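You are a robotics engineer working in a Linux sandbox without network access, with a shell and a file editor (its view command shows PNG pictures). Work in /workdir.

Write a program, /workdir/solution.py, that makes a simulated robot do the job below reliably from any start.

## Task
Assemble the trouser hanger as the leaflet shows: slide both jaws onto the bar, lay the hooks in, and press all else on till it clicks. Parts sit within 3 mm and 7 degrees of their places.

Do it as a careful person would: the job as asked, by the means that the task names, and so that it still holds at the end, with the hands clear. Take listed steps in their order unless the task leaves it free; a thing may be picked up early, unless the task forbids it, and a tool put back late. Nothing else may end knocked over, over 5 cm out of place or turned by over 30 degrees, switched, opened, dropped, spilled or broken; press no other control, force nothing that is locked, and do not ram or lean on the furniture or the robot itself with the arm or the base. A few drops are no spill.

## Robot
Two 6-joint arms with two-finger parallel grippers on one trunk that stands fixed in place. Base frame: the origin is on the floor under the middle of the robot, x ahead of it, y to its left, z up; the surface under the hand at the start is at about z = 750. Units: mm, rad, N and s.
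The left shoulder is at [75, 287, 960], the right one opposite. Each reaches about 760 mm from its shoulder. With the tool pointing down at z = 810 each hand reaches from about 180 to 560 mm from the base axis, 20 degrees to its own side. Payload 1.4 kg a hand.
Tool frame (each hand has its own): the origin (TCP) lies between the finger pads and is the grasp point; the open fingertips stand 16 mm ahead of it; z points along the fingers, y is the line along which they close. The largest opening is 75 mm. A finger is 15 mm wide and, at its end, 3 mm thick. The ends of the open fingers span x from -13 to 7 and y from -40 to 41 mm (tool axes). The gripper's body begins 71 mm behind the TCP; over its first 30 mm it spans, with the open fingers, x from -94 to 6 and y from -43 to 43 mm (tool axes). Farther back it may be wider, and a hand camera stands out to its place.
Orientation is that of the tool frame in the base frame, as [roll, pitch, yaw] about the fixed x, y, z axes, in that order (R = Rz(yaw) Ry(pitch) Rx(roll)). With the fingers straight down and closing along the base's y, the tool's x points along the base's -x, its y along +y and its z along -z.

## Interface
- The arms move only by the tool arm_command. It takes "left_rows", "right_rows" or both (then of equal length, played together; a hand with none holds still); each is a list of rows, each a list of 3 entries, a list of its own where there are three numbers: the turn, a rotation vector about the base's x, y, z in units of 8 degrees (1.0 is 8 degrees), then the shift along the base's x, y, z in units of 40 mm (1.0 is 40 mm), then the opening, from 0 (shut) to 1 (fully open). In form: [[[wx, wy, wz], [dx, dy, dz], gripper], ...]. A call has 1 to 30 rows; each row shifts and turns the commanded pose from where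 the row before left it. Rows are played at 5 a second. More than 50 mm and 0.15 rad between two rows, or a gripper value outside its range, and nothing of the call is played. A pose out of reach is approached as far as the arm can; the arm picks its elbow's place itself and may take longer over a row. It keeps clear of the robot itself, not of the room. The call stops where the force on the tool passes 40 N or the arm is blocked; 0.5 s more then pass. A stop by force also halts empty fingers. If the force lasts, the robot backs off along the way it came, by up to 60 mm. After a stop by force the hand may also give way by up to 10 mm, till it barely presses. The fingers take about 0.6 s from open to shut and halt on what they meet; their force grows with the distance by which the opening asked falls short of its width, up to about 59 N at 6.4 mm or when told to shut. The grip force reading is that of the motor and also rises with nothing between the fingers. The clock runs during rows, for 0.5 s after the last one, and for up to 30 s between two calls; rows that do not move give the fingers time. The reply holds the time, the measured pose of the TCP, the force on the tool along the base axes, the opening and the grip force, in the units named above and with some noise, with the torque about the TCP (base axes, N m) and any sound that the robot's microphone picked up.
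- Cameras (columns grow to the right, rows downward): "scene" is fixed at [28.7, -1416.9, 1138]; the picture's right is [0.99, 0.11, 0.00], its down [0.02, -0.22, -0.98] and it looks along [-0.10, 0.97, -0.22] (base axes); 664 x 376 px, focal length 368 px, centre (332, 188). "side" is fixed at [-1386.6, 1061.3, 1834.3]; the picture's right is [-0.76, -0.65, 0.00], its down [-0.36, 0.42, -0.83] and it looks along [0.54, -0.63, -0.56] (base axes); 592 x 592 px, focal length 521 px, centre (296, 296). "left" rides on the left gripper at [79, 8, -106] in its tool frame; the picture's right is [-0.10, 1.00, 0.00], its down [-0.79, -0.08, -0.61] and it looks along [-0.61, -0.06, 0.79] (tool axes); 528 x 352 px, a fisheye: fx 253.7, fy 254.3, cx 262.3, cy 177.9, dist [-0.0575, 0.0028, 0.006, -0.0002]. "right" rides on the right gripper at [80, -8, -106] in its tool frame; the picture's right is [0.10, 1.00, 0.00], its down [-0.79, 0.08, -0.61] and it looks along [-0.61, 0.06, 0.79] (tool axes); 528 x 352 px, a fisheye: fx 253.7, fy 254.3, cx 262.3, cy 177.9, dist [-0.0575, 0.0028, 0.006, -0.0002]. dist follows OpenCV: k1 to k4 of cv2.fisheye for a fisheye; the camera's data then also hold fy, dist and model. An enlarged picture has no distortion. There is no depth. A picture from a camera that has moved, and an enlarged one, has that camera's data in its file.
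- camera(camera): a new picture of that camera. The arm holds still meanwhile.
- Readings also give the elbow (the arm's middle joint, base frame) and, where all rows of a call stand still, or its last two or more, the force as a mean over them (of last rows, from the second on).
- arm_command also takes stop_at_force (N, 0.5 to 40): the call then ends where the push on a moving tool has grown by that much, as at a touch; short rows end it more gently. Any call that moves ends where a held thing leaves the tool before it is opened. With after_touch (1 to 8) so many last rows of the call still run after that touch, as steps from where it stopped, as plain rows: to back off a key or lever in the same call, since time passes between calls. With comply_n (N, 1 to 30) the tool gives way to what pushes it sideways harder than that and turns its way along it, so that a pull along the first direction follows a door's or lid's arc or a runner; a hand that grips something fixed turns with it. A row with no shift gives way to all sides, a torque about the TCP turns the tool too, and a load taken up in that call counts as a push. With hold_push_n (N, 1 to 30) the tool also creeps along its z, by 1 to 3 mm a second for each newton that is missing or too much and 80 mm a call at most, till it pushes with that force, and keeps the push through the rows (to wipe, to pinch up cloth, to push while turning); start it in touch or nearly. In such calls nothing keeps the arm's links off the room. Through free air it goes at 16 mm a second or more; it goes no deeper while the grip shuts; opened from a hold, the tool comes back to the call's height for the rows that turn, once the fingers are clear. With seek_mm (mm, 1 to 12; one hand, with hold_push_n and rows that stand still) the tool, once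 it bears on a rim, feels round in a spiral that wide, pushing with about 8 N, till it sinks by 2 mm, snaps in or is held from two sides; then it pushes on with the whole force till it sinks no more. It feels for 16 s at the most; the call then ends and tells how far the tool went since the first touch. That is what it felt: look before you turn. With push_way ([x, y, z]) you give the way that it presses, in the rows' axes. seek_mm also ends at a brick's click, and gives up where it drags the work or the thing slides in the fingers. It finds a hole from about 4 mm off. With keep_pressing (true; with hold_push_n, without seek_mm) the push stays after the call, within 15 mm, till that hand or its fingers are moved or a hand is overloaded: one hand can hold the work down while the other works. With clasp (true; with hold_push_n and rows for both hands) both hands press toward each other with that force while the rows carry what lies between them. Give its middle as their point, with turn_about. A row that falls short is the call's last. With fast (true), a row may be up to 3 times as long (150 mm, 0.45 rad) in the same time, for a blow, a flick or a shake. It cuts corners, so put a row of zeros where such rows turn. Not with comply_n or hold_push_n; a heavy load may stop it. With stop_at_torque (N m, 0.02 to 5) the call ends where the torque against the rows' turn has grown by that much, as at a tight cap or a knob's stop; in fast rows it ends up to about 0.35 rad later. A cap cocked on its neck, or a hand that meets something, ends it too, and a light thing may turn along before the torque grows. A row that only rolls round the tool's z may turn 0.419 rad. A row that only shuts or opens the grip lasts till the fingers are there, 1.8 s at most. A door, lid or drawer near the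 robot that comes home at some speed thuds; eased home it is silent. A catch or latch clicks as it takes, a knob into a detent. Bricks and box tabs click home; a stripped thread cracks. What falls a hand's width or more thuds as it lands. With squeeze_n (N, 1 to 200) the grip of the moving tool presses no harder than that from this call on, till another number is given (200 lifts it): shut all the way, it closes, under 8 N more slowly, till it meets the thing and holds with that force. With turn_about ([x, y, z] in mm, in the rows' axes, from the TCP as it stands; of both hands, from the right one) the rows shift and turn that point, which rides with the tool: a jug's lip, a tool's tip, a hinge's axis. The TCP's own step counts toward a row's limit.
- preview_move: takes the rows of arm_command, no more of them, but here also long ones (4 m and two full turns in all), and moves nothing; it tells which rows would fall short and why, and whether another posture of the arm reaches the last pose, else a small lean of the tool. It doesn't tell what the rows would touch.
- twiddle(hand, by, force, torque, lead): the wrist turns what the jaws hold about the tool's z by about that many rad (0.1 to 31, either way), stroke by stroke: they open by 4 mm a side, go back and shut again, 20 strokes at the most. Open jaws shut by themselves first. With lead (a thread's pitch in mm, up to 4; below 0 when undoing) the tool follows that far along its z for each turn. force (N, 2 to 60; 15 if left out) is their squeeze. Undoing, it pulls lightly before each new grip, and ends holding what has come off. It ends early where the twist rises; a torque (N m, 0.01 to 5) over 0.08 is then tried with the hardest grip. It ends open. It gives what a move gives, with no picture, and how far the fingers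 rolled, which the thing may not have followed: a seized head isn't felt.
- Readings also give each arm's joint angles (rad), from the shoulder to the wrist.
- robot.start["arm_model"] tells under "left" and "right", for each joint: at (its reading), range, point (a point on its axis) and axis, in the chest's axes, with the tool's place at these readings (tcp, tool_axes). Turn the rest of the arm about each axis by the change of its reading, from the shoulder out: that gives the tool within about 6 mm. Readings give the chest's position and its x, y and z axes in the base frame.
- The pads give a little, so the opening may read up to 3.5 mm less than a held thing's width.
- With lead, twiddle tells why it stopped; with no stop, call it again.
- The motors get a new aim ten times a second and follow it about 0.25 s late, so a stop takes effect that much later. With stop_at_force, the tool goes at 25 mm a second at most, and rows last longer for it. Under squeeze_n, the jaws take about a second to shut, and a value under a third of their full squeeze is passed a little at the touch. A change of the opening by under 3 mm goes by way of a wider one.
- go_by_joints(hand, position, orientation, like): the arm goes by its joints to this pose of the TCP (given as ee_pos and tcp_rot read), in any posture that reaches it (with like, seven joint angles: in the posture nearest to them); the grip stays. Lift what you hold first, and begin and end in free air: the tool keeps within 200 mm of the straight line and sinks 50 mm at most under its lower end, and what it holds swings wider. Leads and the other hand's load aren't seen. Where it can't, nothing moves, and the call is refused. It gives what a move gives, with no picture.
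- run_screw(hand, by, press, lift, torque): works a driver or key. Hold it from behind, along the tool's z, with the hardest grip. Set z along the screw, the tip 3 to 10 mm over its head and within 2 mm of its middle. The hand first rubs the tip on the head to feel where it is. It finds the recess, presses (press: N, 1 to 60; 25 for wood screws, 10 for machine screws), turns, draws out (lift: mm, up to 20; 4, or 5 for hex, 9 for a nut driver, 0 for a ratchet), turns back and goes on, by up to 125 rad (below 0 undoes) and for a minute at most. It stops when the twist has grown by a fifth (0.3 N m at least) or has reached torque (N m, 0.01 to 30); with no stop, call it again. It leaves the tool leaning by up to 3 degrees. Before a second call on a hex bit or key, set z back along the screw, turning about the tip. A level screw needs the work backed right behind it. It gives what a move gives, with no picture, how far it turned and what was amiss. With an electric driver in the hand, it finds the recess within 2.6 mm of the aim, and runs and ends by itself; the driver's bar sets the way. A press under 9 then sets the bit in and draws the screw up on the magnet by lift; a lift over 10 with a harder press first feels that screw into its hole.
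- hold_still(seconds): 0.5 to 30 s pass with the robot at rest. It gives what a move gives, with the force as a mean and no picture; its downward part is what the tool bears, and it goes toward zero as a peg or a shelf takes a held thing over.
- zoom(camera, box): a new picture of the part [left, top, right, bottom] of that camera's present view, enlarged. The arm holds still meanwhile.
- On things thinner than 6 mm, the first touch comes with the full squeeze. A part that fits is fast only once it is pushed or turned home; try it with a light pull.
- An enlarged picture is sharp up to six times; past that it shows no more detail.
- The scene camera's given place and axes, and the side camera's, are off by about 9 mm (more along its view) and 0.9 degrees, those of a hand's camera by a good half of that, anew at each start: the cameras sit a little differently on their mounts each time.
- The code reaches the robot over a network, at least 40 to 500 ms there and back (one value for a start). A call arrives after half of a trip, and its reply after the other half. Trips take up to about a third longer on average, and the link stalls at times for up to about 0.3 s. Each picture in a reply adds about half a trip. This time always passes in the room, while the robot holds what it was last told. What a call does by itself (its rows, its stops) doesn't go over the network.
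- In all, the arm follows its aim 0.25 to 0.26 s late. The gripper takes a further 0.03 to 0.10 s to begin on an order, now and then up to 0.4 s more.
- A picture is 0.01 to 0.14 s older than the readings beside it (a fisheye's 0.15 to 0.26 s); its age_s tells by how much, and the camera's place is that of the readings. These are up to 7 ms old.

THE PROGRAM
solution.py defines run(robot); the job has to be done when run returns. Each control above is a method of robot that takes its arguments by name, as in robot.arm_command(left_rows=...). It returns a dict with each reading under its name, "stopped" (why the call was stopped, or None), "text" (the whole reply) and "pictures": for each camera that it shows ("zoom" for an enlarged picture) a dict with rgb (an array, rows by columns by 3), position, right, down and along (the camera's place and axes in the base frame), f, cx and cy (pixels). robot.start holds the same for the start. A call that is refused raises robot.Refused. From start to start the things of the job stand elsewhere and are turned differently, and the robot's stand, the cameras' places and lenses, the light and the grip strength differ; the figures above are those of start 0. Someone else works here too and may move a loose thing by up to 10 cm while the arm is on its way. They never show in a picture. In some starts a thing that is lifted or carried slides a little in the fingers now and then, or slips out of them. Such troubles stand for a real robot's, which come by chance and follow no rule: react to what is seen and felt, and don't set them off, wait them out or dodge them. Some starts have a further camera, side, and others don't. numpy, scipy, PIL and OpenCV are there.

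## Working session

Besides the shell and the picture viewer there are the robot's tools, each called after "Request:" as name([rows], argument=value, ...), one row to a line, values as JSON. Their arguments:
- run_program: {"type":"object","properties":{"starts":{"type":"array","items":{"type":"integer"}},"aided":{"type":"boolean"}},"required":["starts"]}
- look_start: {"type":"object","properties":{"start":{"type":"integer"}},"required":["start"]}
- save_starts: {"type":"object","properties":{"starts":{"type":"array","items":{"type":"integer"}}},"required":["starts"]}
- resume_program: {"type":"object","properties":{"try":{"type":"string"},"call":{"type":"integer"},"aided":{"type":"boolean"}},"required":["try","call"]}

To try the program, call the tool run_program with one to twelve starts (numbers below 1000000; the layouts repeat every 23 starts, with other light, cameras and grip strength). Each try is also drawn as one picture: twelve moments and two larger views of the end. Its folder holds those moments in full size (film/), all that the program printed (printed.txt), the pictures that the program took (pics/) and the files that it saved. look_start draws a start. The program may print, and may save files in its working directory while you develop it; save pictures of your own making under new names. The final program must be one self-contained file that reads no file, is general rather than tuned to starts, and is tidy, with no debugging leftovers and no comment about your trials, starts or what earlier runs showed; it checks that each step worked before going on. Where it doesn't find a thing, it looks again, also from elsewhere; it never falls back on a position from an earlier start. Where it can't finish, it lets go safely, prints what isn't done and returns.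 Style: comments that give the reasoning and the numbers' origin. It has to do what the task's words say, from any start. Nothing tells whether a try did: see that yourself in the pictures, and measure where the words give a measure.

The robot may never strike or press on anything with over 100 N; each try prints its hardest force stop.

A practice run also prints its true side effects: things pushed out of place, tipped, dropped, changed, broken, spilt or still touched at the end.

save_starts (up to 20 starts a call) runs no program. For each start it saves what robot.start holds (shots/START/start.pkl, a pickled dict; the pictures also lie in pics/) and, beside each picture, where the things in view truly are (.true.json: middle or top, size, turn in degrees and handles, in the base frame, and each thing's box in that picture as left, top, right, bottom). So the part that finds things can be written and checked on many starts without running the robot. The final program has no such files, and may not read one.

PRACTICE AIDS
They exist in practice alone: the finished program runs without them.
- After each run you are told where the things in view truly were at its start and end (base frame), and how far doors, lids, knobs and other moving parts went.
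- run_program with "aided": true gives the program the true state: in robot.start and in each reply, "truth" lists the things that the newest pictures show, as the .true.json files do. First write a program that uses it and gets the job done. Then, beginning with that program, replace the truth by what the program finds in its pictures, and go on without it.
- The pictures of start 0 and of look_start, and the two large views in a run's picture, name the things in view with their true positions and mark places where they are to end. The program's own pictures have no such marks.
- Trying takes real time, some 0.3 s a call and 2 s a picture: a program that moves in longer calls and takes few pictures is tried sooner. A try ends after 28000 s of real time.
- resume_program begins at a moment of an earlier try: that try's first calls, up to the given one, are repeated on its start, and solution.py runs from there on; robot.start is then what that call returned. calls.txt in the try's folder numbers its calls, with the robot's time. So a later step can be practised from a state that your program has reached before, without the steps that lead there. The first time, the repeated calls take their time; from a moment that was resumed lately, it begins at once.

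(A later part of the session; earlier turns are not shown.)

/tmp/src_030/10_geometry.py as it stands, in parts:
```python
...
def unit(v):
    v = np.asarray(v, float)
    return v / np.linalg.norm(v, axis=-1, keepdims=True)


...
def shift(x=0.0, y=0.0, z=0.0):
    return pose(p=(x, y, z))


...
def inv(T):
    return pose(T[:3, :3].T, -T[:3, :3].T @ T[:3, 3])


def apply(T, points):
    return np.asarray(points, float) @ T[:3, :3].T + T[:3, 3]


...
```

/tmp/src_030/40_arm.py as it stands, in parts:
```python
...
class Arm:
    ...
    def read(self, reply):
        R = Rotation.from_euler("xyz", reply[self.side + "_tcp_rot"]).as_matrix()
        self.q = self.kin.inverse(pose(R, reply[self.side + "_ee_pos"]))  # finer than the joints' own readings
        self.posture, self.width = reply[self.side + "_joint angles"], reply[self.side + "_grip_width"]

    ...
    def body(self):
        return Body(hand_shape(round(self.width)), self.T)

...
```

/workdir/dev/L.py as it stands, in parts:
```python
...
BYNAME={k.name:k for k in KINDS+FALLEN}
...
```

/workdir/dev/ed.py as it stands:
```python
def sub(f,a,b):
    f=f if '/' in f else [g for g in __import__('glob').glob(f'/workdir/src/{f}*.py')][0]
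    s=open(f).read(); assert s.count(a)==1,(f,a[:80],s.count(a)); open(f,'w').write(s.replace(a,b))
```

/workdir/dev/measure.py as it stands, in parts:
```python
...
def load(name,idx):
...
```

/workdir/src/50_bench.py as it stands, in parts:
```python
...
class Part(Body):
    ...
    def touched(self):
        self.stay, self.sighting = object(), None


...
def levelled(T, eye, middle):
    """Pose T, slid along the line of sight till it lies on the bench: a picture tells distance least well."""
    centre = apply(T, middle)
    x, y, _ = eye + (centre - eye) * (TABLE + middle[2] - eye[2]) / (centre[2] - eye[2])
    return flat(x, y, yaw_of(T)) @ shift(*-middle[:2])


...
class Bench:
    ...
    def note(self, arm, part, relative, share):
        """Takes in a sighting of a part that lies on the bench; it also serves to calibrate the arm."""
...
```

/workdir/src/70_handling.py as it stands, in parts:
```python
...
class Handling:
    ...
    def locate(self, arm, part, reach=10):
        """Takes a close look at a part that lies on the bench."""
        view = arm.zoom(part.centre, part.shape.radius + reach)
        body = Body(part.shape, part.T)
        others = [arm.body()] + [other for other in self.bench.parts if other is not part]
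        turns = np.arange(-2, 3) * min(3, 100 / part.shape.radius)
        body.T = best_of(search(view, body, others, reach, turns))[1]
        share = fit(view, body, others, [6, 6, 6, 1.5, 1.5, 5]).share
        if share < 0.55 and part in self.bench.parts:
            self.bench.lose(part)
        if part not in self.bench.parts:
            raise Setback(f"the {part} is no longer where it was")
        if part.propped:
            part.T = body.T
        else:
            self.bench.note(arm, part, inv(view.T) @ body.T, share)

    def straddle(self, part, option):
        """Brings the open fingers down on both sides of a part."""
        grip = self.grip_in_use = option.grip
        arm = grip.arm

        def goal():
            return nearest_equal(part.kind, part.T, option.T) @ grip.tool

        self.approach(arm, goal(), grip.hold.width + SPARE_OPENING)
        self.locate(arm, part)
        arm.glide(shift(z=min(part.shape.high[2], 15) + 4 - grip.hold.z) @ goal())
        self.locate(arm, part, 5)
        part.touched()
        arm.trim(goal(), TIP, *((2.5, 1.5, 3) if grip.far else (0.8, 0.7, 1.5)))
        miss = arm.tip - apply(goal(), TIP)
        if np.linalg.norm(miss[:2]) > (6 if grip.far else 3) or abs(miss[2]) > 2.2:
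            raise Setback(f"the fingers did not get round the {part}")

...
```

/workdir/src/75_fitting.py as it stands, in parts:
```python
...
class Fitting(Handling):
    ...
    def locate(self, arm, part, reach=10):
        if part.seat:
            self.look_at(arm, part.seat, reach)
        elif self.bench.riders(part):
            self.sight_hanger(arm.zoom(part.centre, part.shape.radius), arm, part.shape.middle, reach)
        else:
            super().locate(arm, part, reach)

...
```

View /workdir/pics/v.png

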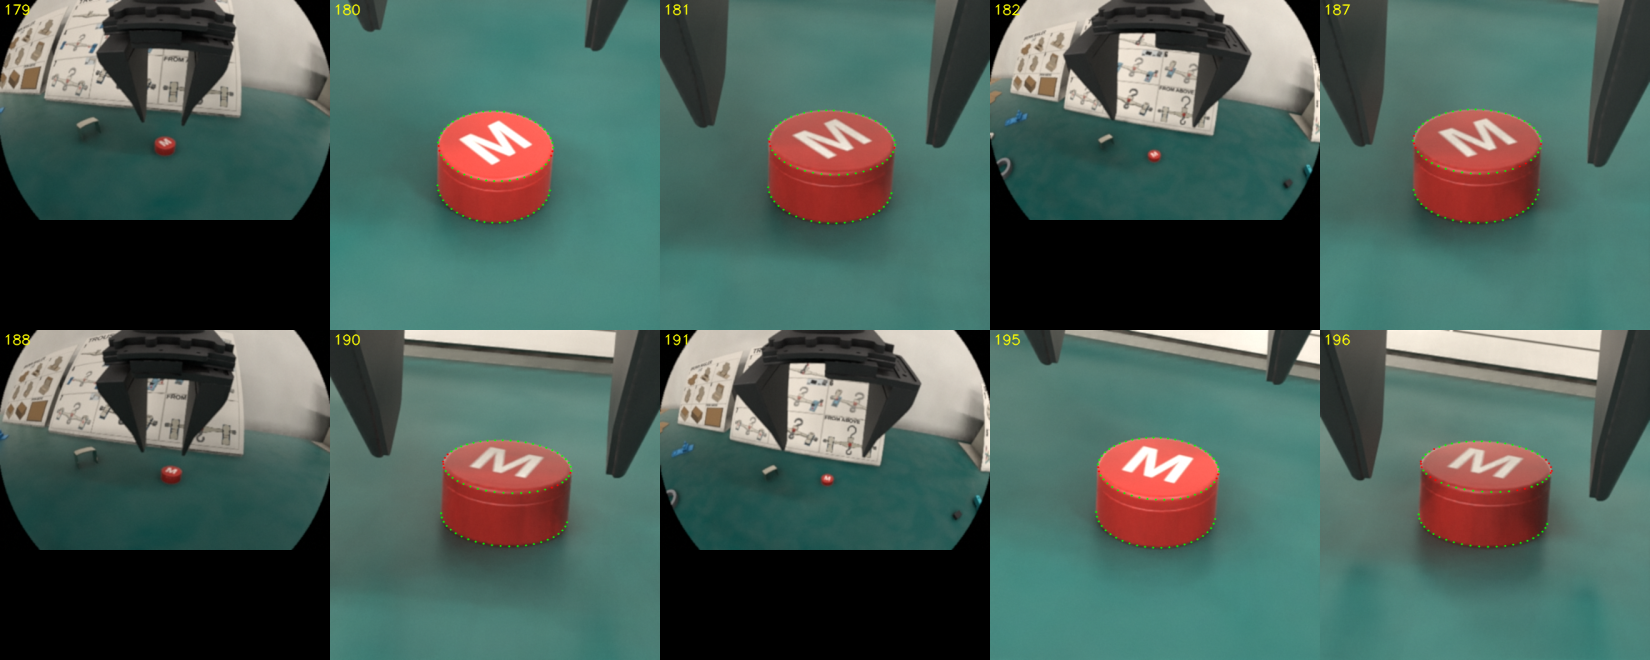

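```bash
cd /workdir; cat > /tmp/t.py <<'EOF'
exec(open('/workdir/dev/L.py').read())
R=collections.defaultdict(list)
for run in sorted(glob.glob('/workdir/runs/03[01]_*')+glob.glob('/workdir/runs/02[6-9]_*')):
    run=os.path.basename(run)
    if run.endswith('start36'): continue
    try: D=pickle.load(open(f'/workdir/runs/{run}/data.pkl','rb'))
    except Exception: continue
    F=[f for f in D['fits'] if f['who']=='locate' and f['share']>0.7]
    for a,f in zip(F,F[1:]):
        if f['pic']!=a['pic']+1 or f['name']!=a['name']: continue
        sh=BYNAME[f['name']].shape; eye=f['view'][:3,3]; c=apply(f['T'],sh.middle); l=apply(levelled(f['T'],eye,sh.middle),sh.middle)
        ray=unit(c-eye); el=np.degrees(np.arcsin(-ray[2]))
        R[(f['name'],'shallow' if el<42 else 'steep')].append(((c-l)@ray,c[2]-l[2],run[-2:]))
for k in sorted(R):
    v=np.array([x[:2] for x in R[k]]); print(k,len(v),'along mean/sd',v[:,0].mean().round(1),v[:,0].std().round(1),'z',v[:,1].mean().round(1),v[:,1].std().round(1), [(x[2],round(float(x[0]),1)) for x in R[k] if abs(x[0])>2.5])
EOF
OMP_NUM_THREADS=1 python3 /tmp/t.py; cat src/60_plan.py
```

```text
('button', 'shallow') 10 along mean/sd 3.7 2.4 z -1.9 1.3 [('13', 3.1), ('18', 6.3), ('41', 8.4), ('41', 5.7), ('41', 5.7), ('41', 2.5)]
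('button', 'steep') 24 along mean/sd 0.5 1.0 z -0.4 0.9 [('70', 3.9)]
('end stop', 'shallow') 11 along mean/sd 2.9 1.6 z -1.3 0.6 [('20', 3.5), ('22', 2.8), ('70', 7.4), ('70', 3.1), ('72', 3.9)]
('end stop', 'steep') 94 along mean/sd 0.9 0.9 z -0.7 0.8 [('14', 3.8), ('14', 2.6), ('77', 2.8)]
('end stop on end', 'shallow') 1 along mean/sd 1.3 0.0 z -0.4 0.0 []
('end stop on end', 'steep') 1 along mean/sd 0.5 0.0 z -0.5 0.0 []
('frame', 'shallow') 14 along mean/sd -2.3 1.4 z 1.5 0.9 [('21', -2.8), ('42', -2.7), ('70', -5.6), ('72', -4.8), ('77', -2.6)]
('frame', 'steep') 6 along mean/sd -1.1 1.2 z 0.8 0.8 [('20', -3.2)]
('jaw', 'shallow') 2 along mean/sd 0.2 0.1 z -0.1 0.0 []
('jaw', 'steep') 76 along mean/sd 0.1 0.5 z -0.1 0.4 []
('large hook', 'shallow') 16 along mean/sd 2.2 1.7 z -1.1 0.8 [('14', 4.9), ('14', 3.6), ('15', 3.3), ('21', 2.8), ('38', 3.6), ('72', 2.9), ('77', 5.3)]
('large hook', 'steep') 31 along mean/sd 0.1 0.6 z -0.1 0.6 []
('lever', 'shallow') 13 along mean/sd 0.8 1.0 z -0.4 0.4 [('17', 2.5), ('38', 2.6)]
('lever', 'steep') 67 along mean/sd 0.2 0.6 z -0.1 0.5 []
('neck cover', 'shallow') 10 along mean/sd 2.8 1.8 z -1.2 0.9 [('19', 5.1), ('19', 3.9), ('20', 6.5), ('42', 3.4)]
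('neck cover', 'steep') 22 along mean/sd 1.2 0.7 z -1.0 0.6 [('38', 2.8)]
('pad', 'shallow') 15 along mean/sd 2.5 2.1 z -1.2 0.9 [('54', 4.5), ('15', 4.1), ('21', 4.4), ('22', 3.0), ('38', 4.1), ('70', 8.0)]
('pad', 'steep') 58 along mean/sd -0.1 1.0 z 0.1 0.9 [('54', 4.6), ('41', -2.7)]
('small hook', 'shallow') 9 along mean/sd 2.4 1.8 z -0.9 0.6 [('17', 3.4), ('19', 6.5), ('22', 2.6), ('77', 3.2)]
('small hook', 'steep') 25 along mean/sd 0.3 1.2 z -0.3 1.0 [('14', 3.8), ('41', 3.4)]
('spring', 'shallow') 24 along mean/sd 0.7 1.2 z -0.3 0.5 [('18', 5.1)]
('spring', 'steep') 54 along mean/sd 0.3 0.5 z -0.2 0.5 []
# --------------------------------------------------------------------------------------
# Planning: which hand takes a part how, and where it is put down if it has to be gripped anew
# --------------------------------------------------------------------------------------

LEANS = (-20, -10, 0, 10, 20, 28, 35, 40)  # degrees; leaning adds reach
FAR_LEANS = (35, 40, 44, 47, 50)  # beyond 50 the hand's camera would touch the bench
# Turning a fallen part up takes the hand from one of these leans to the other; the part's weight does the last
# 7 degrees.  Any further back, the fingers' slanting edges would lie on the bench.
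TURNING_LEANS = (-38, 45)
SEATING_LEANS = (-10, 0, 10, 20)  # steep enough to press with, and to look down on the joint
SPARE_OPENING = 13.0  # how much wider than the part the fingers open
SITE_TOLERANCE = 18.0  # a frame so near to the site that was chosen for it is left where it is
FINGER_ROOM = 20.0  # the gap between two things that lets an open finger in with ease


class Grip:
    """A way to hold a kind of part.  `tool` is the tool's pose in the part's axes."""

    def __init__(self, arm, hold, side, lean, far):
        self.arm, self.hold, self.lean, self.far = arm, hold, lean, far
        self.failures = 0
        heading, slope = np.radians(hold.closing + side), math.sin(np.radians(lean))
        # Leaning raises one corner of the 12 mm fingertip and moves the middle of what still overlaps the part.
        ahead = np.array([math.cos(heading), math.sin(heading), 0]) * (0 if far else 8 * slope - 1)
        self.tool = hand_pose(np.array([hold.x, hold.y, hold.z + 5 * abs(slope)]) + ahead, heading, np.radians(lean))

    def effort(self, poses):
        """How awkward it is on a part at each of the poses."""
        return (self.arm.strain(poses @ self.tool, 0.3 if self.far else 0.58) + ((self.lean + 3) / 20) ** 2
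                + (self.hold.askew / 20) ** 2 + (0 if self.hold.seats else 0.7) + 0.6 * self.failures ** 2)


class Option(collections.namedtuple("Option", "effort grip T blockers")):
    """A grip on a part that has pose T, and the other parts that would have to be moved first."""

    @property
    def cost(self):
        return self.effort + 8 * len(self.blockers)


def askew(hold, degrees):
    """A hold with the fingers turned against the faces; they overlap the part by up to 20 mm."""
    turn = np.radians(abs(degrees))
    width = min((hold.width + 20 * math.sin(turn)) / math.cos(turn), 75 - SPARE_OPENING)
    return hold._replace(closing=hold.closing + degrees, width=round(width), askew=abs(degrees))


@functools.lru_cache(maxsize=None)
def grips_of(arm, kind, far):
    """At the end of its reach the hand can hardly turn, so there it has to take a part askew."""
    holds = [askew(hold, degrees) for hold in kind.holds for degrees in range(-45, 46, 9)] if far else kind.holds
    sides = (90, -90) if kind.period == 360 else (90,)
    grips = [Grip(arm, *choice, far) for choice in itertools.product(holds, sides, FAR_LEANS if far else LEANS)]
    grips += turning_grips(arm, kind) if isinstance(kind, Fallen) and not far else []
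    return [grip for grip in grips if apply(grip.tool, arm.camera_box.corners)[:, 2].min() > 7]


def turned_up(kind):
    return pose(rot(-np.radians(np.ptp(TURNING_LEANS)) * kind.axis)) @ shift(*-kind.shape.middle)


@functools.lru_cache(maxsize=None)
def turning_grips(arm, kind):
    """Those after whose turn the fingers still point downwards."""
    grips = [Grip(arm, *choice, False) for choice in itertools.product(kind.holds, (90, -90), TURNING_LEANS)]
    return [grip for grip in grips if (turned_up(kind) @ grip.tool)[2, 2] < 0]


def equal_poses(kind, T):
    return T @ turns_about_z(kind.period)


@functools.lru_cache(maxsize=None)
def turns_about_z(step):
    return np.array([pose(rot(np.radians(turn) * UP)) for turn in range(0, 360, step)])


def efforts(grips, poses):
    return np.stack([grip.effort(poses) for grip in grips], axis=-1)


@functools.lru_cache(maxsize=None)
def hand_points(arm, width):
    """Points all over the underside of a hand whose fingers move between `width` and wider."""
    fingers = [Shape("black", finger_pieces(w, FINGER[:3]), spacing=4).points for w in (width, width + SPARE_OPENING)]
    return np.vstack(fingers + [Shape("black", [PALM], spacing=10).points, arm.camera_box.points])


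def movable(part):
    return part is not None and part.seat is None and part.kind is not FRAME


class Relief:
    """How high things stand on the bench, cell by cell, and which part it is."""

    MARGIN = 2.5  # around every part, for the errors of a move

    def __init__(self, bench, without=()):
        self.bench = bench
        self.parts = [part for part in bench.parts if part not in without]
        for part in bench.parts:  # what a part covers or shades is mat too
            bench.paint(bench.mat, apply(part.T, part.shape.corners), 1, 4 + part.shape.high[2] / 2)
        self.mat = mat = cv2.morphologyEx(bench.mat, cv2.MORPH_CLOSE, np.ones((5, 5), np.uint8))
        # What is not mat and lies behind mat is some other thing.  Its height is unknown, so it is taken to
        # rise from its rim as steeply as a propped-up leaflet does.
        other = ((mat == 0) & (np.cumsum(mat, axis=0) > 5)).astype(np.uint8)
        self.height = other * (10 + 1.7 * bench.CELL * cv2.distanceTransform(other, cv2.DIST_L2, 3))
        self.owner = np.full(mat.shape, -1, np.int32)
        pieces = [(apply(part.T, piece), k) for k, part in enumerate(self.parts) for piece in part.shape.pieces]
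        for points, k in sorted(pieces, key=lambda piece: piece[0][:, 2].max()):
            bench.paint(self.height, points, float(points[:, 2].max() - TABLE), self.MARGIN)
            bench.paint(self.owner, points, k, self.MARGIN)

    def room(self):
        free = ((self.mat > 0) & (self.height == 0)).astype(np.uint8)
        return self.bench.CELL * cv2.distanceTransform(free, cv2.DIST_L2, 3)

    def room_around(self, points):
        return self.room[self.bench.cells(points)].min()

    def free_spots(self, reserved):
        spots = np.array([(x, y, TABLE) for x in range(250, 600, 25) for y in range(-400, 426, 25)])
        return spots[(self.room[self.bench.cells(spots)] > 28) & ~reserved[self.bench.cells(spots)]]

    def blockers(self, points):
        """The parts that the points would touch; None among them stands for something else."""
        cells = self.bench.cells(points)
        height = self.height[cells]
        return {self.parts[k] if k >= 0 else None
                for k in set(self.owner[cells][(height > 0) & (points[:, 2] - TABLE < height + 2.9)])}

    def option(self, effort, grip, T):
        """None if the hand would touch something that may not be moved."""
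        points = apply(T @ grip.tool, hand_points(grip.arm, grip.hold.width))
        blockers = self.blockers(points) if points[:, 2].min() > TABLE - 1.5 else {None}
        return Option(effort, grip, T, blockers) if all(map(movable, blockers)) else None

    def options(self, kind, T, seating=False, far=False):
        """The ways to grip a part that has pose T, the cheapest first."""
        poses = equal_poses(kind, T)
        grips = [grip for arm in self.bench.arms for grip in grips_of(arm, kind, far)
                 if not seating or (grip.hold.seats and grip.lean in SEATING_LEANS)]
        table = efforts(grips, poses)
        options = [self.option(table[i, k], grips[k], poses[i])
                   for k in range(len(grips)) for i in np.argsort(table[:, k])[:12] if table[i, k] < np.inf]
        return sorted(filter(None, options), key=lambda option: option.cost)


def direct_way(takes, leaves):
    """The cheapest two options that share a grip, or None."""
    pairs = [(take, leave) for take in takes for leave in leaves if take.grip is leave.grip]
    return min(pairs, key=lambda pair: pair[0].cost + 2 * pair[1].cost, default=None)


def stopover(relief, part, takes, leaves, reserved):
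    """The first move of the cheapest way from one of the options `takes` to one of `leaves`, with the part
    put down on free mat and gripped anew once or twice: the options for taking it up and putting it down."""
    kind, step = part.kind, 15 if part.kind.period < 30 else 30
    spots = relief.free_spots(reserved)
    poses = np.array([shift(*spot) for spot in spots])[:, None] @ turns_about_z(step) @ shift(*-part.shape.middle[:2])
    poses = poses.reshape(len(spots), 360 // kind.period, -1, 4, 4).swapaxes(1, 2).reshape(-1, 360 // kind.period, 4, 4)
    outline = part.shape.points[::len(part.shape.points) // 80]
    free_room = np.where(reserved, 0, relief.room)
    room = np.array([free_room[relief.bench.cells(apply(T, outline))].min() for T in poses[:, 0]])
    poses, room = poses[room > 16], room[room > 16]
    if not (takes and leaves and len(poses)):
        return None
    detour = sum(np.linalg.norm(poses[:, 0, :3, 3] - T[:3, 3], axis=1) for T in (part.T, leaves[0].T))
    stay = 2 + detour / 300 + 30 / np.minimum(room, 40)
    grips = [grip for arm in relief.bench.arms for grip in grips_of(arm, kind, False)
             if abs(grip.lean) <= 20 or any(option.grip is grip for option in takes + leaves)]
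    table = efforts(grips, poses)
    effort, turn = table.min(axis=1), table.argmin(axis=1)
    first, last = ([min((o.cost for o in options if o.grip is grip), default=np.inf) for grip in grips]
                   for options in (takes, leaves))
    for _ in range(300):  # collisions are few, so only the best way is tested for them, till one has none
        finish = effort + 2 * np.array(last)
        after_one = stay + finish.min(axis=1)
        onward = effort + (effort + after_one[:, None]).min(axis=0)
        total = first + effort + np.minimum(after_one, stay + onward.min(axis=1))[:, None]
        spot, k = np.unravel_index(np.argmin(total), total.shape)
        if total[spot, k] == np.inf:
            break
        regrip = np.argmin(np.minimum(finish[spot], onward[spot]))
        put, again = (relief.option(effort[spot, g], grips[g], poses[spot, turn[spot, g]]) for g in (k, regrip))
        if put and again and not put.blockers | again.blockers:
            return next(take for take in takes if take.grip is grips[k]), put
        stay[spot] = np.inf
    return None


def landing(relief, part, grip, reserved):
    """The option for putting a fallen part down, turned up by that grip, or None."""
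    rest = turned_up(part.kind)
    lowest = min(apply(rest, part.shape.corners)[:, 2].min(), apply(rest @ grip.tool, TIP)[2] - 4.5)
    poses = np.vstack([shift(*spot - lowest * UP) @ turns_about_z(30) @ rest for spot in relief.free_spots(reserved)])
    costs = (grip.effort(poses) + np.linalg.norm(poses[:, :3, 3] - part.centre, axis=1) / 300
             + 40 / relief.room[relief.bench.cells(poses[:, :3, 3])])
    options = (relief.option(costs[k], grip, poses[k]) for k in np.argsort(costs) if costs[k] < np.inf)
    return next((option for option in options if option and not option.blockers), None)


def way_in(relief, part):
    """How to draw a far part 60 mm nearer over the mat: the options at both ends, or None."""
    ways = []
    for take in relief.options(part.kind, part.T, far=True)[:8]:
        inward = unit((take.grip.arm.kin.shoulder - part.centre) * [1, 1, 0])
        for turn in (0, 0.4, -0.4, 0.8, -0.8):
            poses = [shift(*rot(turn * UP) @ inward * way) @ take.T for way in (0, 20, 40, 60)]
            legs = [relief.option(0, take.grip, T) for T in poses]
            swept = in_the_way(relief.parts, [np.vstack([apply(T, part.shape.corners) for T in poses])], 9)
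            effort = take.grip.effort(poses[-1]) + abs(turn)
            if all(legs) and all(map(movable, swept)) and effort < np.inf:
                ways.append((take, Option(effort, take.grip, poses[-1], set(swept).union(*(o.blockers for o in legs)))))
    return min(ways, key=lambda way: way[0].cost + way[1].cost, default=None)


def spot_near(relief, part, option):
    """The free spot nearest to an option's at which its grip can put the part down, or None."""
    for x, y in sorted(itertools.product(range(-180, 181, 15), repeat=2), key=np.linalg.norm):
        T = shift(x, y) @ option.T
        if relief.room_around(apply(T, part.shape.points)) > 4 and option.grip.effort(T) < np.inf:
            spot = relief.option(0, option.grip, T)
            if spot and not spot.blockers:
                return spot
    return None


def apart(shape, A, B):
    """How far a point of the shape moves, at most, from pose A to pose B."""
    return np.linalg.norm(apply(A, shape.corners) - apply(B, shape.corners), axis=1).max()


def footprints(seat):
    """Outlines, in the frame's axes, of the room that a seat takes, with a jaw's way onto the bar."""
    return np.vstack([apply(T, seat.kind.shape.corners) for T in seat.stations])


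def site_cost(relief, T, seats, limit=np.inf):
    """How awkward the seats are for the arms if the frame has pose T; infinite if that is no place for it."""
    outline = np.vstack([FRAME.shape.corners] + [footprints(seat) for seat in seats])
    cost = 0.0 if relief.room_around(apply(T, outline)) > 12 else np.inf
    for seat in seats:
        for station in seat.stations:
            if cost < limit:
                options = relief.options(seat.kind, T @ station, seating=True)
                cost += 2 * options[0].cost if options else np.inf
    return cost


def hanger_outlines(bench, frame, T):
    """The outlines of the frame and all that is on it, if the frame has pose T."""
    return [outline for part in (frame, *bench.riders(frame))
            for outline in outlines(part.shape, T @ inv(frame.T) @ part.T)]


def choose_site(bench, frame, seats, keep_off):
    """Where to assemble: the frame's present pose unless another one is so much better as to be worth a move.
    The parts `keep_off` cannot be gripped while the hanger lies near them."""
    relief = Relief(bench, without=bench.parts)
    takes = relief.options(FRAME, frame.T)

    def crowding(T):
        hanger = hanger_outlines(bench, frame, T)
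        return (1.5 * len(in_the_way(filter(movable, bench.parts), hanger, FINGER_ROOM))
                + 50 * len(in_the_way(keep_off, hanger, 13)))

    best = (site_cost(relief, frame.T, seats) + crowding(frame.T), frame.T)
    for x, y, yaw in itertools.product(range(350, 471, 30), (0, -35, 35, -70, 70), (-90, 90, -100, 100, -80, 80)):
        T = flat(x, y, np.radians(yaw))
        promising = apart(frame.shape, frame.T, T) > SITE_TOLERANCE and site_cost(relief, T, seats, best[0]) < best[0]
        way = promising and direct_way(takes, relief.options(FRAME, T))
        if way:
            # The frame lands some way off, and the work shifts it, so the site has to be good all round.
            cost = 2 + (way[0].cost + way[1].cost) / 4 + crowding(T)
            if cost + site_cost(relief, T, seats) < best[0]:
                cost += np.mean([site_cost(relief, shift(*off) @ T, seats) for off in circle(0, 0, 12, 0, 4)])
                best = min(best, (cost, T), key=lambda pair: pair[0])
    if best[0] == np.inf:
        raise Setback("no place to assemble the hanger")
    return best[1]
```

```bash
cd /workdir; python3 - <<'EOF'
exec(open('/workdir/dev/ed.py').read())
sub('70','''        """Takes a close look at a part that lies on the bench."""
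''','''        """Takes a close look at a part that lies on the bench.  Returns its pose as the picture alone tells it."""
''')
sub('70','''            self.bench.note(arm, part, inv(view.T) @ body.T, share)

''','''            self.bench.note(arm, part, inv(view.T) @ body.T, share)
        return body.T if share > 0.8 else part.T

''')
sub('70','''        self.locate(arm, part, 5)
        part.touched()
''','''        beyond = apply(self.locate(arm, part, 5), grip.hold[:3]) - apply(part.T, grip.hold[:3])
        part.touched()
        # From so near, a part's size tells its distance to 1.5 mm; any more is an error of the outstretched arm.
        part.T = shift(*beyond * (1 - 1.5 / max(np.linalg.norm(beyond), 1.5))) @ part.T
''')
EOF
cat src/55_leaflet.py src/75_fitting.py
```

```text
# --------------------------------------------------------------------------------------
# The hanger as the leaflet shows it
# --------------------------------------------------------------------------------------

class Seat:
    """A part's place, at `position` in the frame's axes, or in those of the jaw in the seat `on`.

    `key` is the point of the part that has to meet its mate, and `entries` are the heights above the seat
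    at which it meets a rim on its way down.  Under `down` it is past them all, and only the click is missing.
    """

    def __init__(self, kind, position, entries=(), down=3.5, key=(0, 0, 0), on=None, clicks=True):
        self.kind, self.local, self.on, self.clicks = kind, shift(*position), on, clicks
        self.entries, self.down, self.key = entries, down, np.array(key, float)
        self.in_frame = self.local if on is None else on.local @ self.local
        self.stations = [self.in_frame]  # the poses, in the frame's axes, to which a hand brings the part
        if kind is JAW:
            self.stations.insert(0, shift(math.copysign(JAW_START, position[0])))
        self.part = None
        self.has_clicked = self.doubtful = False

    def __str__(self):
        return self.kind.name + {-1: " on the left", 0: "", 1: " on the right"}[int(np.sign(self.in_frame[0, 3]))]


# The places along the bar are scaled from the leaflet's view from above by the bar's 332 mm.
JAW_PLACE, STOP_PLACE, BAR_END = 118.0, 155.0, 166.0
JAW_START = BAR_END + 18 + 3  # half a jaw and a small gap beyond the bar's end


def leaflet_steps():
    """Steps 2 to 7 of the leaflet.  Within one of these lists the order is free."""
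    jaws = [Seat(JAW, (side * JAW_PLACE, 0, 0), clicks=False) for side in (-1, 1)]
    return [
        [Seat(SMALL_HOOK, (0, 0, 0), (16.5, 9.3), 2.8, clicks=False)],
        [Seat(LARGE_HOOK, (0, 0, 0), (9.3,), 2.8, key=(0, 22, 3), clicks=False)],
        [Seat(BUTTON, (0, 0, 11.9), (7.2,))],
        [Seat(COVER, (0, 28, 2.2), (9.6,))],
        jaws,
        [Seat(PAD, (0, -52, 3.15), (1.9,), on=jaw) for jaw in jaws]
        + [Seat(STOP, (side * STOP_PLACE, 0, 0), (8.5, 4.7), 1.6) for side in (-1, 1)],
        [Seat(LEVER, (0, 0, 11.3), (8.2,), key=(0, 0, 4), on=jaw) for jaw in jaws],
        [Seat(SPRING, (0, -24, 0), (18.9, 2.5), on=jaw) for jaw in jaws],
    ]
# --------------------------------------------------------------------------------------
# Fitting a part to the hanger
# --------------------------------------------------------------------------------------

# Where a part is tried if it catches on a rim: mm along and across the line of sight, which is the less sure.
TRIALS = ((0, 0), (0, 0), (0.9, 0), (-0.9, 0), (0, 0.8), (0, -0.8))
# Forces, in turn till it clicks.  Harder pressing would tilt a part that is held between the fingers.
# The joints' friction adds up to 10 N, and the arm stops at 40 N.
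HELD_PRESSES, FINGERTIP_PRESSES = (4, 10, 14), (8, 15, 22)
JAW_PLAY = 6.0  # the fingers push a jaw without gripping it, so that it can follow the bar


class Fitting(Handling):
    frame_astray = False

    @property
    def frame(self):
        return next(part for part in self.bench.parts if part.kind is FRAME)

    def jaws(self, side=None):
        """Those on the bar; with `side`, only the one on that side of its middle."""
        return [part for part in self.bench.riders(self.frame)
                if part.kind is JAW and (side is None or part.local[0, 3] * side > 0)]

    def base_of(self, seat):
        return self.frame if seat.on is None else seat.on.part

    # ---- looking at the hanger

    def arrange(self, T, places):
        self.frame.T = T
        for jaw, place in zip(self.jaws(), places):
            jaw.local = place

    def fit_hanger(self, view, others, point, T, places, reach=0):
        """Fits the hanger as a whole and then the jaws, which have play, starting from the frame's pose T and the
        jaws' places on it.  Returns the fit with the new pose and places."""
        frame, riders = self.frame, self.bench.riders(self.frame)
        self.arrange(flat(*apply(T, point)[:2], yaw_of(T)) @ shift(*-np.asarray(point[:2])), places)
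        if reach:
            frame.T = best_of(search(view, frame, others, reach, (-2, 0, 2), point))[1]
        fit(view, frame, others, [3, 3, 1, 0.6, 0.6, 3], point, riders=riders)
        for jaw in self.jaws():
            x, y, _ = jaw.local[:3, 3]  # the bar leaves it 0.6 mm to either side
            jaw.local = pose(rot(yaw_of(jaw.local) * UP), (x, np.clip(y, -0.6, 0.6), 0))
            fit(view, jaw, others, [1, 0.2, 0.1, 0.3, 0.1, 1], (0, 0, 6), riders=self.bench.riders(jaw))
        return fit(view, frame, others, [0.05] * 6, point, (0.4,), riders), frame.T, [jaw.local for jaw in self.jaws()]

    def sight_hanger(self, view, arm, point, reach=0):
        """Locates the hanger, most exactly near a point of it."""
        self.frame.touched()
        attempt = functools.partial(self.fit_hanger, view, [arm.body()] + self.bench.parts, point)
        before = self.frame.T, [jaw.local for jaw in self.jaws()]
        best = attempt(*before, reach)
        if best[0].share < 0.5:
            best = best_of([best, attempt(*before, reach + 12)])
        if best[0].share < 0.8:
            best = best_of([best, attempt(*best[1:])])
        (share, count), T, places = best
        if share < 0.8 and self.jaws(point[0]):
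            # A jaw slides at a touch, and then the fit has stayed either with the frame or with the jaw.
            slides = [attempt(T @ shift(-back), [shift(way * (place[0, 3] * point[0] > 0)) @ place for place in places])
                      for way in (-6.5, -3, 3, 6.5) for back in (0, way)]
            best = best_of([best] + [slide for slide in slides
                                     if slide[0].share * min(slide[0].count, count) > (share + 0.06) * count])
            note('slid', share, best[0].share, [p[0, 3] for p in places], [p[0, 3] for p in best[2]]) if best[1] is not T else 0
        if best[0].share < 0.45:
            self.arrange(*before)
            self.frame_astray = True
            raise Setback("the frame is no longer where it was")
        self.arrange(*best[1:])

    def sight_jaw(self, arm, jaw, reach):
        """Locates a jaw and the frame each by itself.  False if the jaw is not seen on the bar's line."""
        frame, others, expected = self.frame, [arm.body()] + self.bench.parts, jaw.local
        point = (math.copysign(JAW_PLACE, jaw.local[0, 3]), 0, 6)
        view = arm.zoom(apply(frame.T, point), 90)
        jaw.ride_on(None)
        try:
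            self.sight_hanger(view, arm, point, reach)
            jaw.T = frame.T @ shift(z=-TABLE) @ flat(*(inv(frame.T) @ jaw.T)[:2, 3], 0)
            jaw.T = best_of(search(view, jaw, others, reach, (-4, 0, 4)))[1]
            share = fit(view, jaw, others, [3, 3, 0.3, 1, 0.5, 3], (0, 0, 6), riders=self.bench.riders(jaw)).share
            self.sight_hanger(view, arm, point)
            seen = inv(frame.T) @ jaw.T
        finally:
            jaw.carrier, jaw.local = frame, expected
        note('jaw', seen[:3, 3], np.degrees(yaw_of(seen)), share)
        if share > 0.45 and abs(seen[1, 3]) < 3.5 and abs(yaw_of(seen)) < 0.15:
            jaw.local = seen
        return jaw.local is seen

    def find_hanger(self):
        """Looks for the frame with all that is on it, whose patch in a picture is no longer that of one part."""
        frame = self.frame
        before, riders = frame.T, self.bench.riders(frame)
        for arm, T in self.viewpoints(frame.centre, 170):
            self.go(arm, T, 75)
            view, others = arm.zoom(before[:3, 3], 300), [arm.body()] + riders
            guesses = []
            for turn in np.radians(range(-60, 61, 4)):
                frame.T = flat(*before[:2, 3], yaw_of(before) + turn)
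                guesses += search(view, frame, others, 115, per_mm=0.4)
            for _, frame.T in sorted(guesses, key=lambda guess: -guess[0])[:3]:
                reaches = (9, 7, 5, 3, 2, 1.5, 1, 0.6)
                if fit(view, frame, others, [20, 20, 4, 1, 1, 6], None, reaches, riders).share > 0.6:
                    self.frame_astray = False
                    return
            frame.T = before
        raise Setback("the frame is not to be found")

    def look_at(self, arm, seat, reach=0):
        point = apply(seat.in_frame, seat.key)
        view = arm.zoom(apply(self.frame.T, point) + 10 * UP, 42 if seat.on is None and not reach else 60)
        self.sight_hanger(view, arm, point, reach)
        if arm.load:
            self.check_load(arm, view)
        return view

    def first_look_at(self, arm, seat):
        """A jaw slides easily, so the one on that side is located anew too."""
        located = any(self.sight_jaw(arm, jaw, 12) for jaw in self.jaws(seat.in_frame[0, 3]))
        return self.look_at(arm, seat, 0 if located else 9)

    def locate(self, arm, part, reach=10):
        if part.seat:
            self.look_at(arm, part.seat, reach)
        elif self.bench.riders(part):
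            self.sight_hanger(arm.zoom(part.centre, part.shape.radius), arm, part.shape.middle, reach)
        else:
            super().locate(arm, part, reach)

    def offset(self, seat, part):
        """Where the part's key point is, from its place."""
        return apply(inv(self.base_of(seat).T @ seat.local) @ part.T, seat.key) - seat.key

    def sits(self, view, arm, seat):
        """True if the picture shows the part in its seat; False if it shows it perched nearby, which pose is then
        noted; None if it shows neither."""
        part, seated = seat.part, self.base_of(seat).T @ seat.local
        others = [arm.body()] + [other for other in self.bench.parts if other is not part]
        body = Body(part.shape, seated)
        share = fit(view, body, others, [1, 1, 1, 1.5, 1.5, 2], seat.key).share
        if share < 0.88:
            starts = [Body(part.shape, shift(z=height) @ seated) for height in (0, *seat.entries)]
            share, body = best_of([(share + 0.02, body), find_propped(view, starts, others, 10, range(-12, 13, 6))])
        note('sits', str(seat), share, self.offset(seat, body), np.degrees(rotvec((inv(seated) @ body.T)[:3, :3])))
        sits = bool(np.linalg.norm(self.offset(seat, body)) < 2.8)
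        verdict = sits if share > (0.6 if sits else 0.8) else None
        part.T = body.T if verdict is False else seated
        return verdict

    # ---- laying in and pressing on

    def tool_over(self, seat, part, height):
        return self.base_of(seat).T @ seat.local @ shift(z=height) @ inv(part.local)

    def insert(self, seat, option):
        arm = option.grip.arm
        part, clicks = arm.load, arm.clicks
        part.T = part.T @ inv(option.T) @ nearest_equal(part.kind, option.T, self.frame.T)
        # A lever hides its jaw, so that is first looked at from beside.
        beside = shift(*self.frame.T[:3, 0] * -0.42 * seat.in_frame[0, 3] * (part.kind is LEVER))
        self.approach(arm, beside @ self.tool_over(seat, part, 0))
        self.first_look_at(arm, seat)
        if part.kind is LEVER:
            self.go(arm, self.tool_over(seat, part, 0))
        try:
            if not any(self.lower_into(arm, seat, trial) for trial in TRIALS):
                raise Setback(f"the {seat} does not go in")
            for force in HELD_PRESSES[1:]:
                if seat.clicks and arm.clicks == clicks:
                    arm.press(force)
                    note('pressed', force, self.offset(seat, part))
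        except Setback:
            if arm.clicks == clicks:  # otherwise it is fast, and lifting it would lift the hanger
                raise
        arm.load = None
        part.ride_on(self.base_of(seat))
        part.local, part.seat, seat.part = seat.local, seat, part
        try:
            self.let_go(arm, 9)
        finally:
            seat.has_clicked = arm.clicks > clicks
        view = self.look_at(arm, seat, 4)
        seat.doubtful = not (seat.has_clicked or self.sits(view, arm, seat))

    def lower_into(self, arm, seat, trial):
        """One try at lowering the held part past its rims.  True if it got down or clicked."""
        part, clicks = arm.load, arm.clicks

        def higher_than(level):
            return arm.clicks == clicks and self.offset(seat, part)[2] > level

        for entry in seat.entries:
            if higher_than(entry - 3):
                self.line_up(arm, seat, entry, trial)
                note('aligned', self.offset(seat, part))
            while higher_than(entry - 2) and arm.tap(1.5):
                pass
            if higher_than(max(entry - 2, 2.5)):
                arm.press(2)  # enough to slide down a chamfer
            note('entered', self.offset(seat, part))
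            if higher_than(max(entry - 2, 2.5)):
                break
        else:
            if higher_than(2.5):
                self.look_at(arm, seat)
                arm.glide(self.tool_over(seat, part, 0), step=3)
            if higher_than(-5):
                arm.press(HELD_PRESSES[0])
                note('pressed', 4, self.offset(seat, part))
            if not higher_than(seat.down):
                return True
        # It stands on a rim, whose height is known.  That tells the distance better than a picture does.
        sight = part.centre - arm.camera(arm.q)[:3, 3]
        part.T = shift(*sight / sight[2] * np.clip(entry - self.offset(seat, part)[2], -2, 1)) @ part.T
        note('RIM')
        return False

    def line_up(self, arm, seat, entry, trial):
        """Holds the part just over a rim, so that the shoulder alone, which also draws it in, lowers it inside."""
        part, clicks, hover = arm.load, arm.clicks, 1.7
        if self.offset(seat, part)[2] > entry + 6:
            arm.glide(self.tool_over(seat, part, entry + 3.5))
        for _ in range(6):  # the wrist has some play that no reading shows, so each few pulses need a new look
            if arm.clicks > clicks:
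                return
            self.look_at(arm, seat)
            key, gap = apply(part.local, seat.key), self.offset(seat, part)[2] - entry
            aside = arm.descent(key) * np.clip(gap, 0.8, 2.6) + arm.T[:2, :2] @ trial
            goal = shift(*aside, hover) @ self.tool_over(seat, part, entry)
            if gap < 0.4:
                arm.trim(shift(z=hover - gap) @ arm.T, key, 1.5, 0.9, 3)
            elif arm.trim(goal, key, 0.45, 1.1, 1.0, pulses=0):
                return
            if arm.clicks == clicks:
                arm.trim(goal, key, 0.35, 0.9, 0.8, pulses=3)

    def press_on(self, seat):
        """Presses on a part with the shut fingers, which leaves it free to find its own way.  True at a click."""
        def spot():
            point = apply(seat.part.T, [seat.key])
            return np.r_[point[0, :2], TABLE + Relief(self.bench).height[self.bench.cells(point)]]

        def touching(heading, lean):
            T = hand_pose(spot(), heading, lean)
            return T @ shift(*TIP - corner(lean))

        def corner(lean):
            """The fingers lean a little, so that it is known which corner of their 12 mm wide ends touches."""
            return TIP + [4.5 if lean > 0 else -5.5, 0, 0]

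        stances = itertools.product(self.arms, yaw_of(self.frame.T) + np.radians([90, -90]), (0.1, -0.1, 0.3))
        arm, heading, lean = min(stances, key=lambda s: s[0].strain(touching(*s[1:])) + 4 * abs(s[2]))
        self.go(arm, touching(heading, lean), 40)
        view = self.first_look_at(arm, seat)
        if not (seat.has_clicked or self.sits(view, arm, seat)):
            seat.doubtful = True
            raise Setback(f"the {seat} is not ready to be pressed")
        arm.glide(shift(z=6) @ touching(heading, lean), 0)
        self.look_at(arm, seat)
        clicks, point = arm.clicks, corner(lean)
        arm.trim(shift(*arm.descent(point) * 2.5, 3.5) @ touching(heading, lean), point, 0.7, 1, 5)
        floor = spot()[2] - 3
        while arm.clicks == clicks and apply(arm.T, point)[2] > floor and arm.tap(1.5):
            pass
        for force in FINGERTIP_PRESSES:
            if arm.clicks == clicks and apply(arm.T, point)[2] > floor:
                arm.press(force, point)
                note('pushed', force, apply(arm.T, point) - spot())
        arm.rise()
        return arm.clicks > clicks

    # ---- the jaws

    def slide_on(self, seat, option):
        """Sets a jaw down just off the bar's end, whose taper leads it on, and pushes it to its place."""
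        arm = option.grip.arm
        jaw, frame, start = arm.load, self.frame, seat.stations[0]
        end = (math.copysign(STOP_PLACE, start[0, 3]), 0, 6)

        def look(reach):
            view = arm.zoom(apply(frame.T, end), 75)
            self.sight_hanger(view, arm, end, reach)
            self.check_load(arm, view)
            return frame.T @ start @ inv(jaw.local)

        self.approach(arm, frame.T @ start @ inv(jaw.local))
        arm.glide(shift(z=3) @ look(8))
        arm.trim(shift(z=1) @ look(0), TIP, 1, 1, 1)
        arm.tap(1)
        tool = inv(jaw.local)
        arm.load = None
        jaw.ride_on(frame)
        jaw.seat, seat.part = seat, jaw
        arm.fingers(option.grip.hold.width + JAW_PLAY)
        self.push_jaw(arm, seat, shift(z=1.5) @ tool)

    def adjust_jaw(self, seat, grip):
        """Pushes a jaw by its hinge posts, above the end stop, back to its place."""
        arm, jaw, tool = grip.arm, seat.part, shift(z=3.7) @ grip.tool
        self.grip_in_use = grip
        self.go(arm, jaw.T @ tool, grip.hold.width + JAW_PLAY + 6)
        self.follow_jaw(arm, seat, 9)
        arm.glide(shift(z=2) @ jaw.T @ tool)
        self.follow_jaw(arm, seat, 4)
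        arm.trim(jaw.T @ tool, TIP, 1, 0.7, 1.5)
        arm.fingers(grip.hold.width + JAW_PLAY)
        self.push_jaw(arm, seat, tool)

    def push_jaw(self, arm, seat, tool):
        """With the fingers loosely round the jaw at `tool`, moves it along the bar, looking after each push."""
        jaw, frame = seat.part, self.frame
        frame_at_first, extra = frame.T, 0.0
        for _ in range(10):
            way = -self.offset(seat, jaw)[0]
            if abs(way) < 0.9:
                break
            sense = np.sign(way)
            step = way if abs(way) < 6 else sense * min(abs(way) - 2.5, 22)
            goal = frame.T @ shift(jaw.local[0, 3] + step + sense * (JAW_PLAY / 2 + extra)) @ tool
            if abs(way) < 6:
                arm.trim(goal, TIP, 0.5, 1.2, 2, pulses=6)
            else:
                arm.glide(goal, step=4)
            jaw.local = shift(step) @ jaw.local
            self.follow_jaw(arm, seat, abs(step) + 4)
            extra += 0.6 * (abs(self.offset(seat, jaw)[0] + way) < 0.4)  # the finger did not get to it
            if apart(frame.shape, frame.T, frame_at_first) > 25:
                seat.doubtful = abs(jaw.local[0, 3]) > BAR_END + 10
                raise Setback(f"the {seat} jams and pushes the frame away")
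        self.let_go(arm, 4)
        self.follow_jaw(arm, seat, 4)

    def follow_jaw(self, arm, seat, reach):
        if not self.sight_jaw(arm, seat.part, reach):
            seat.doubtful = True
            raise Setback(f"the {seat} is not on the bar")
```

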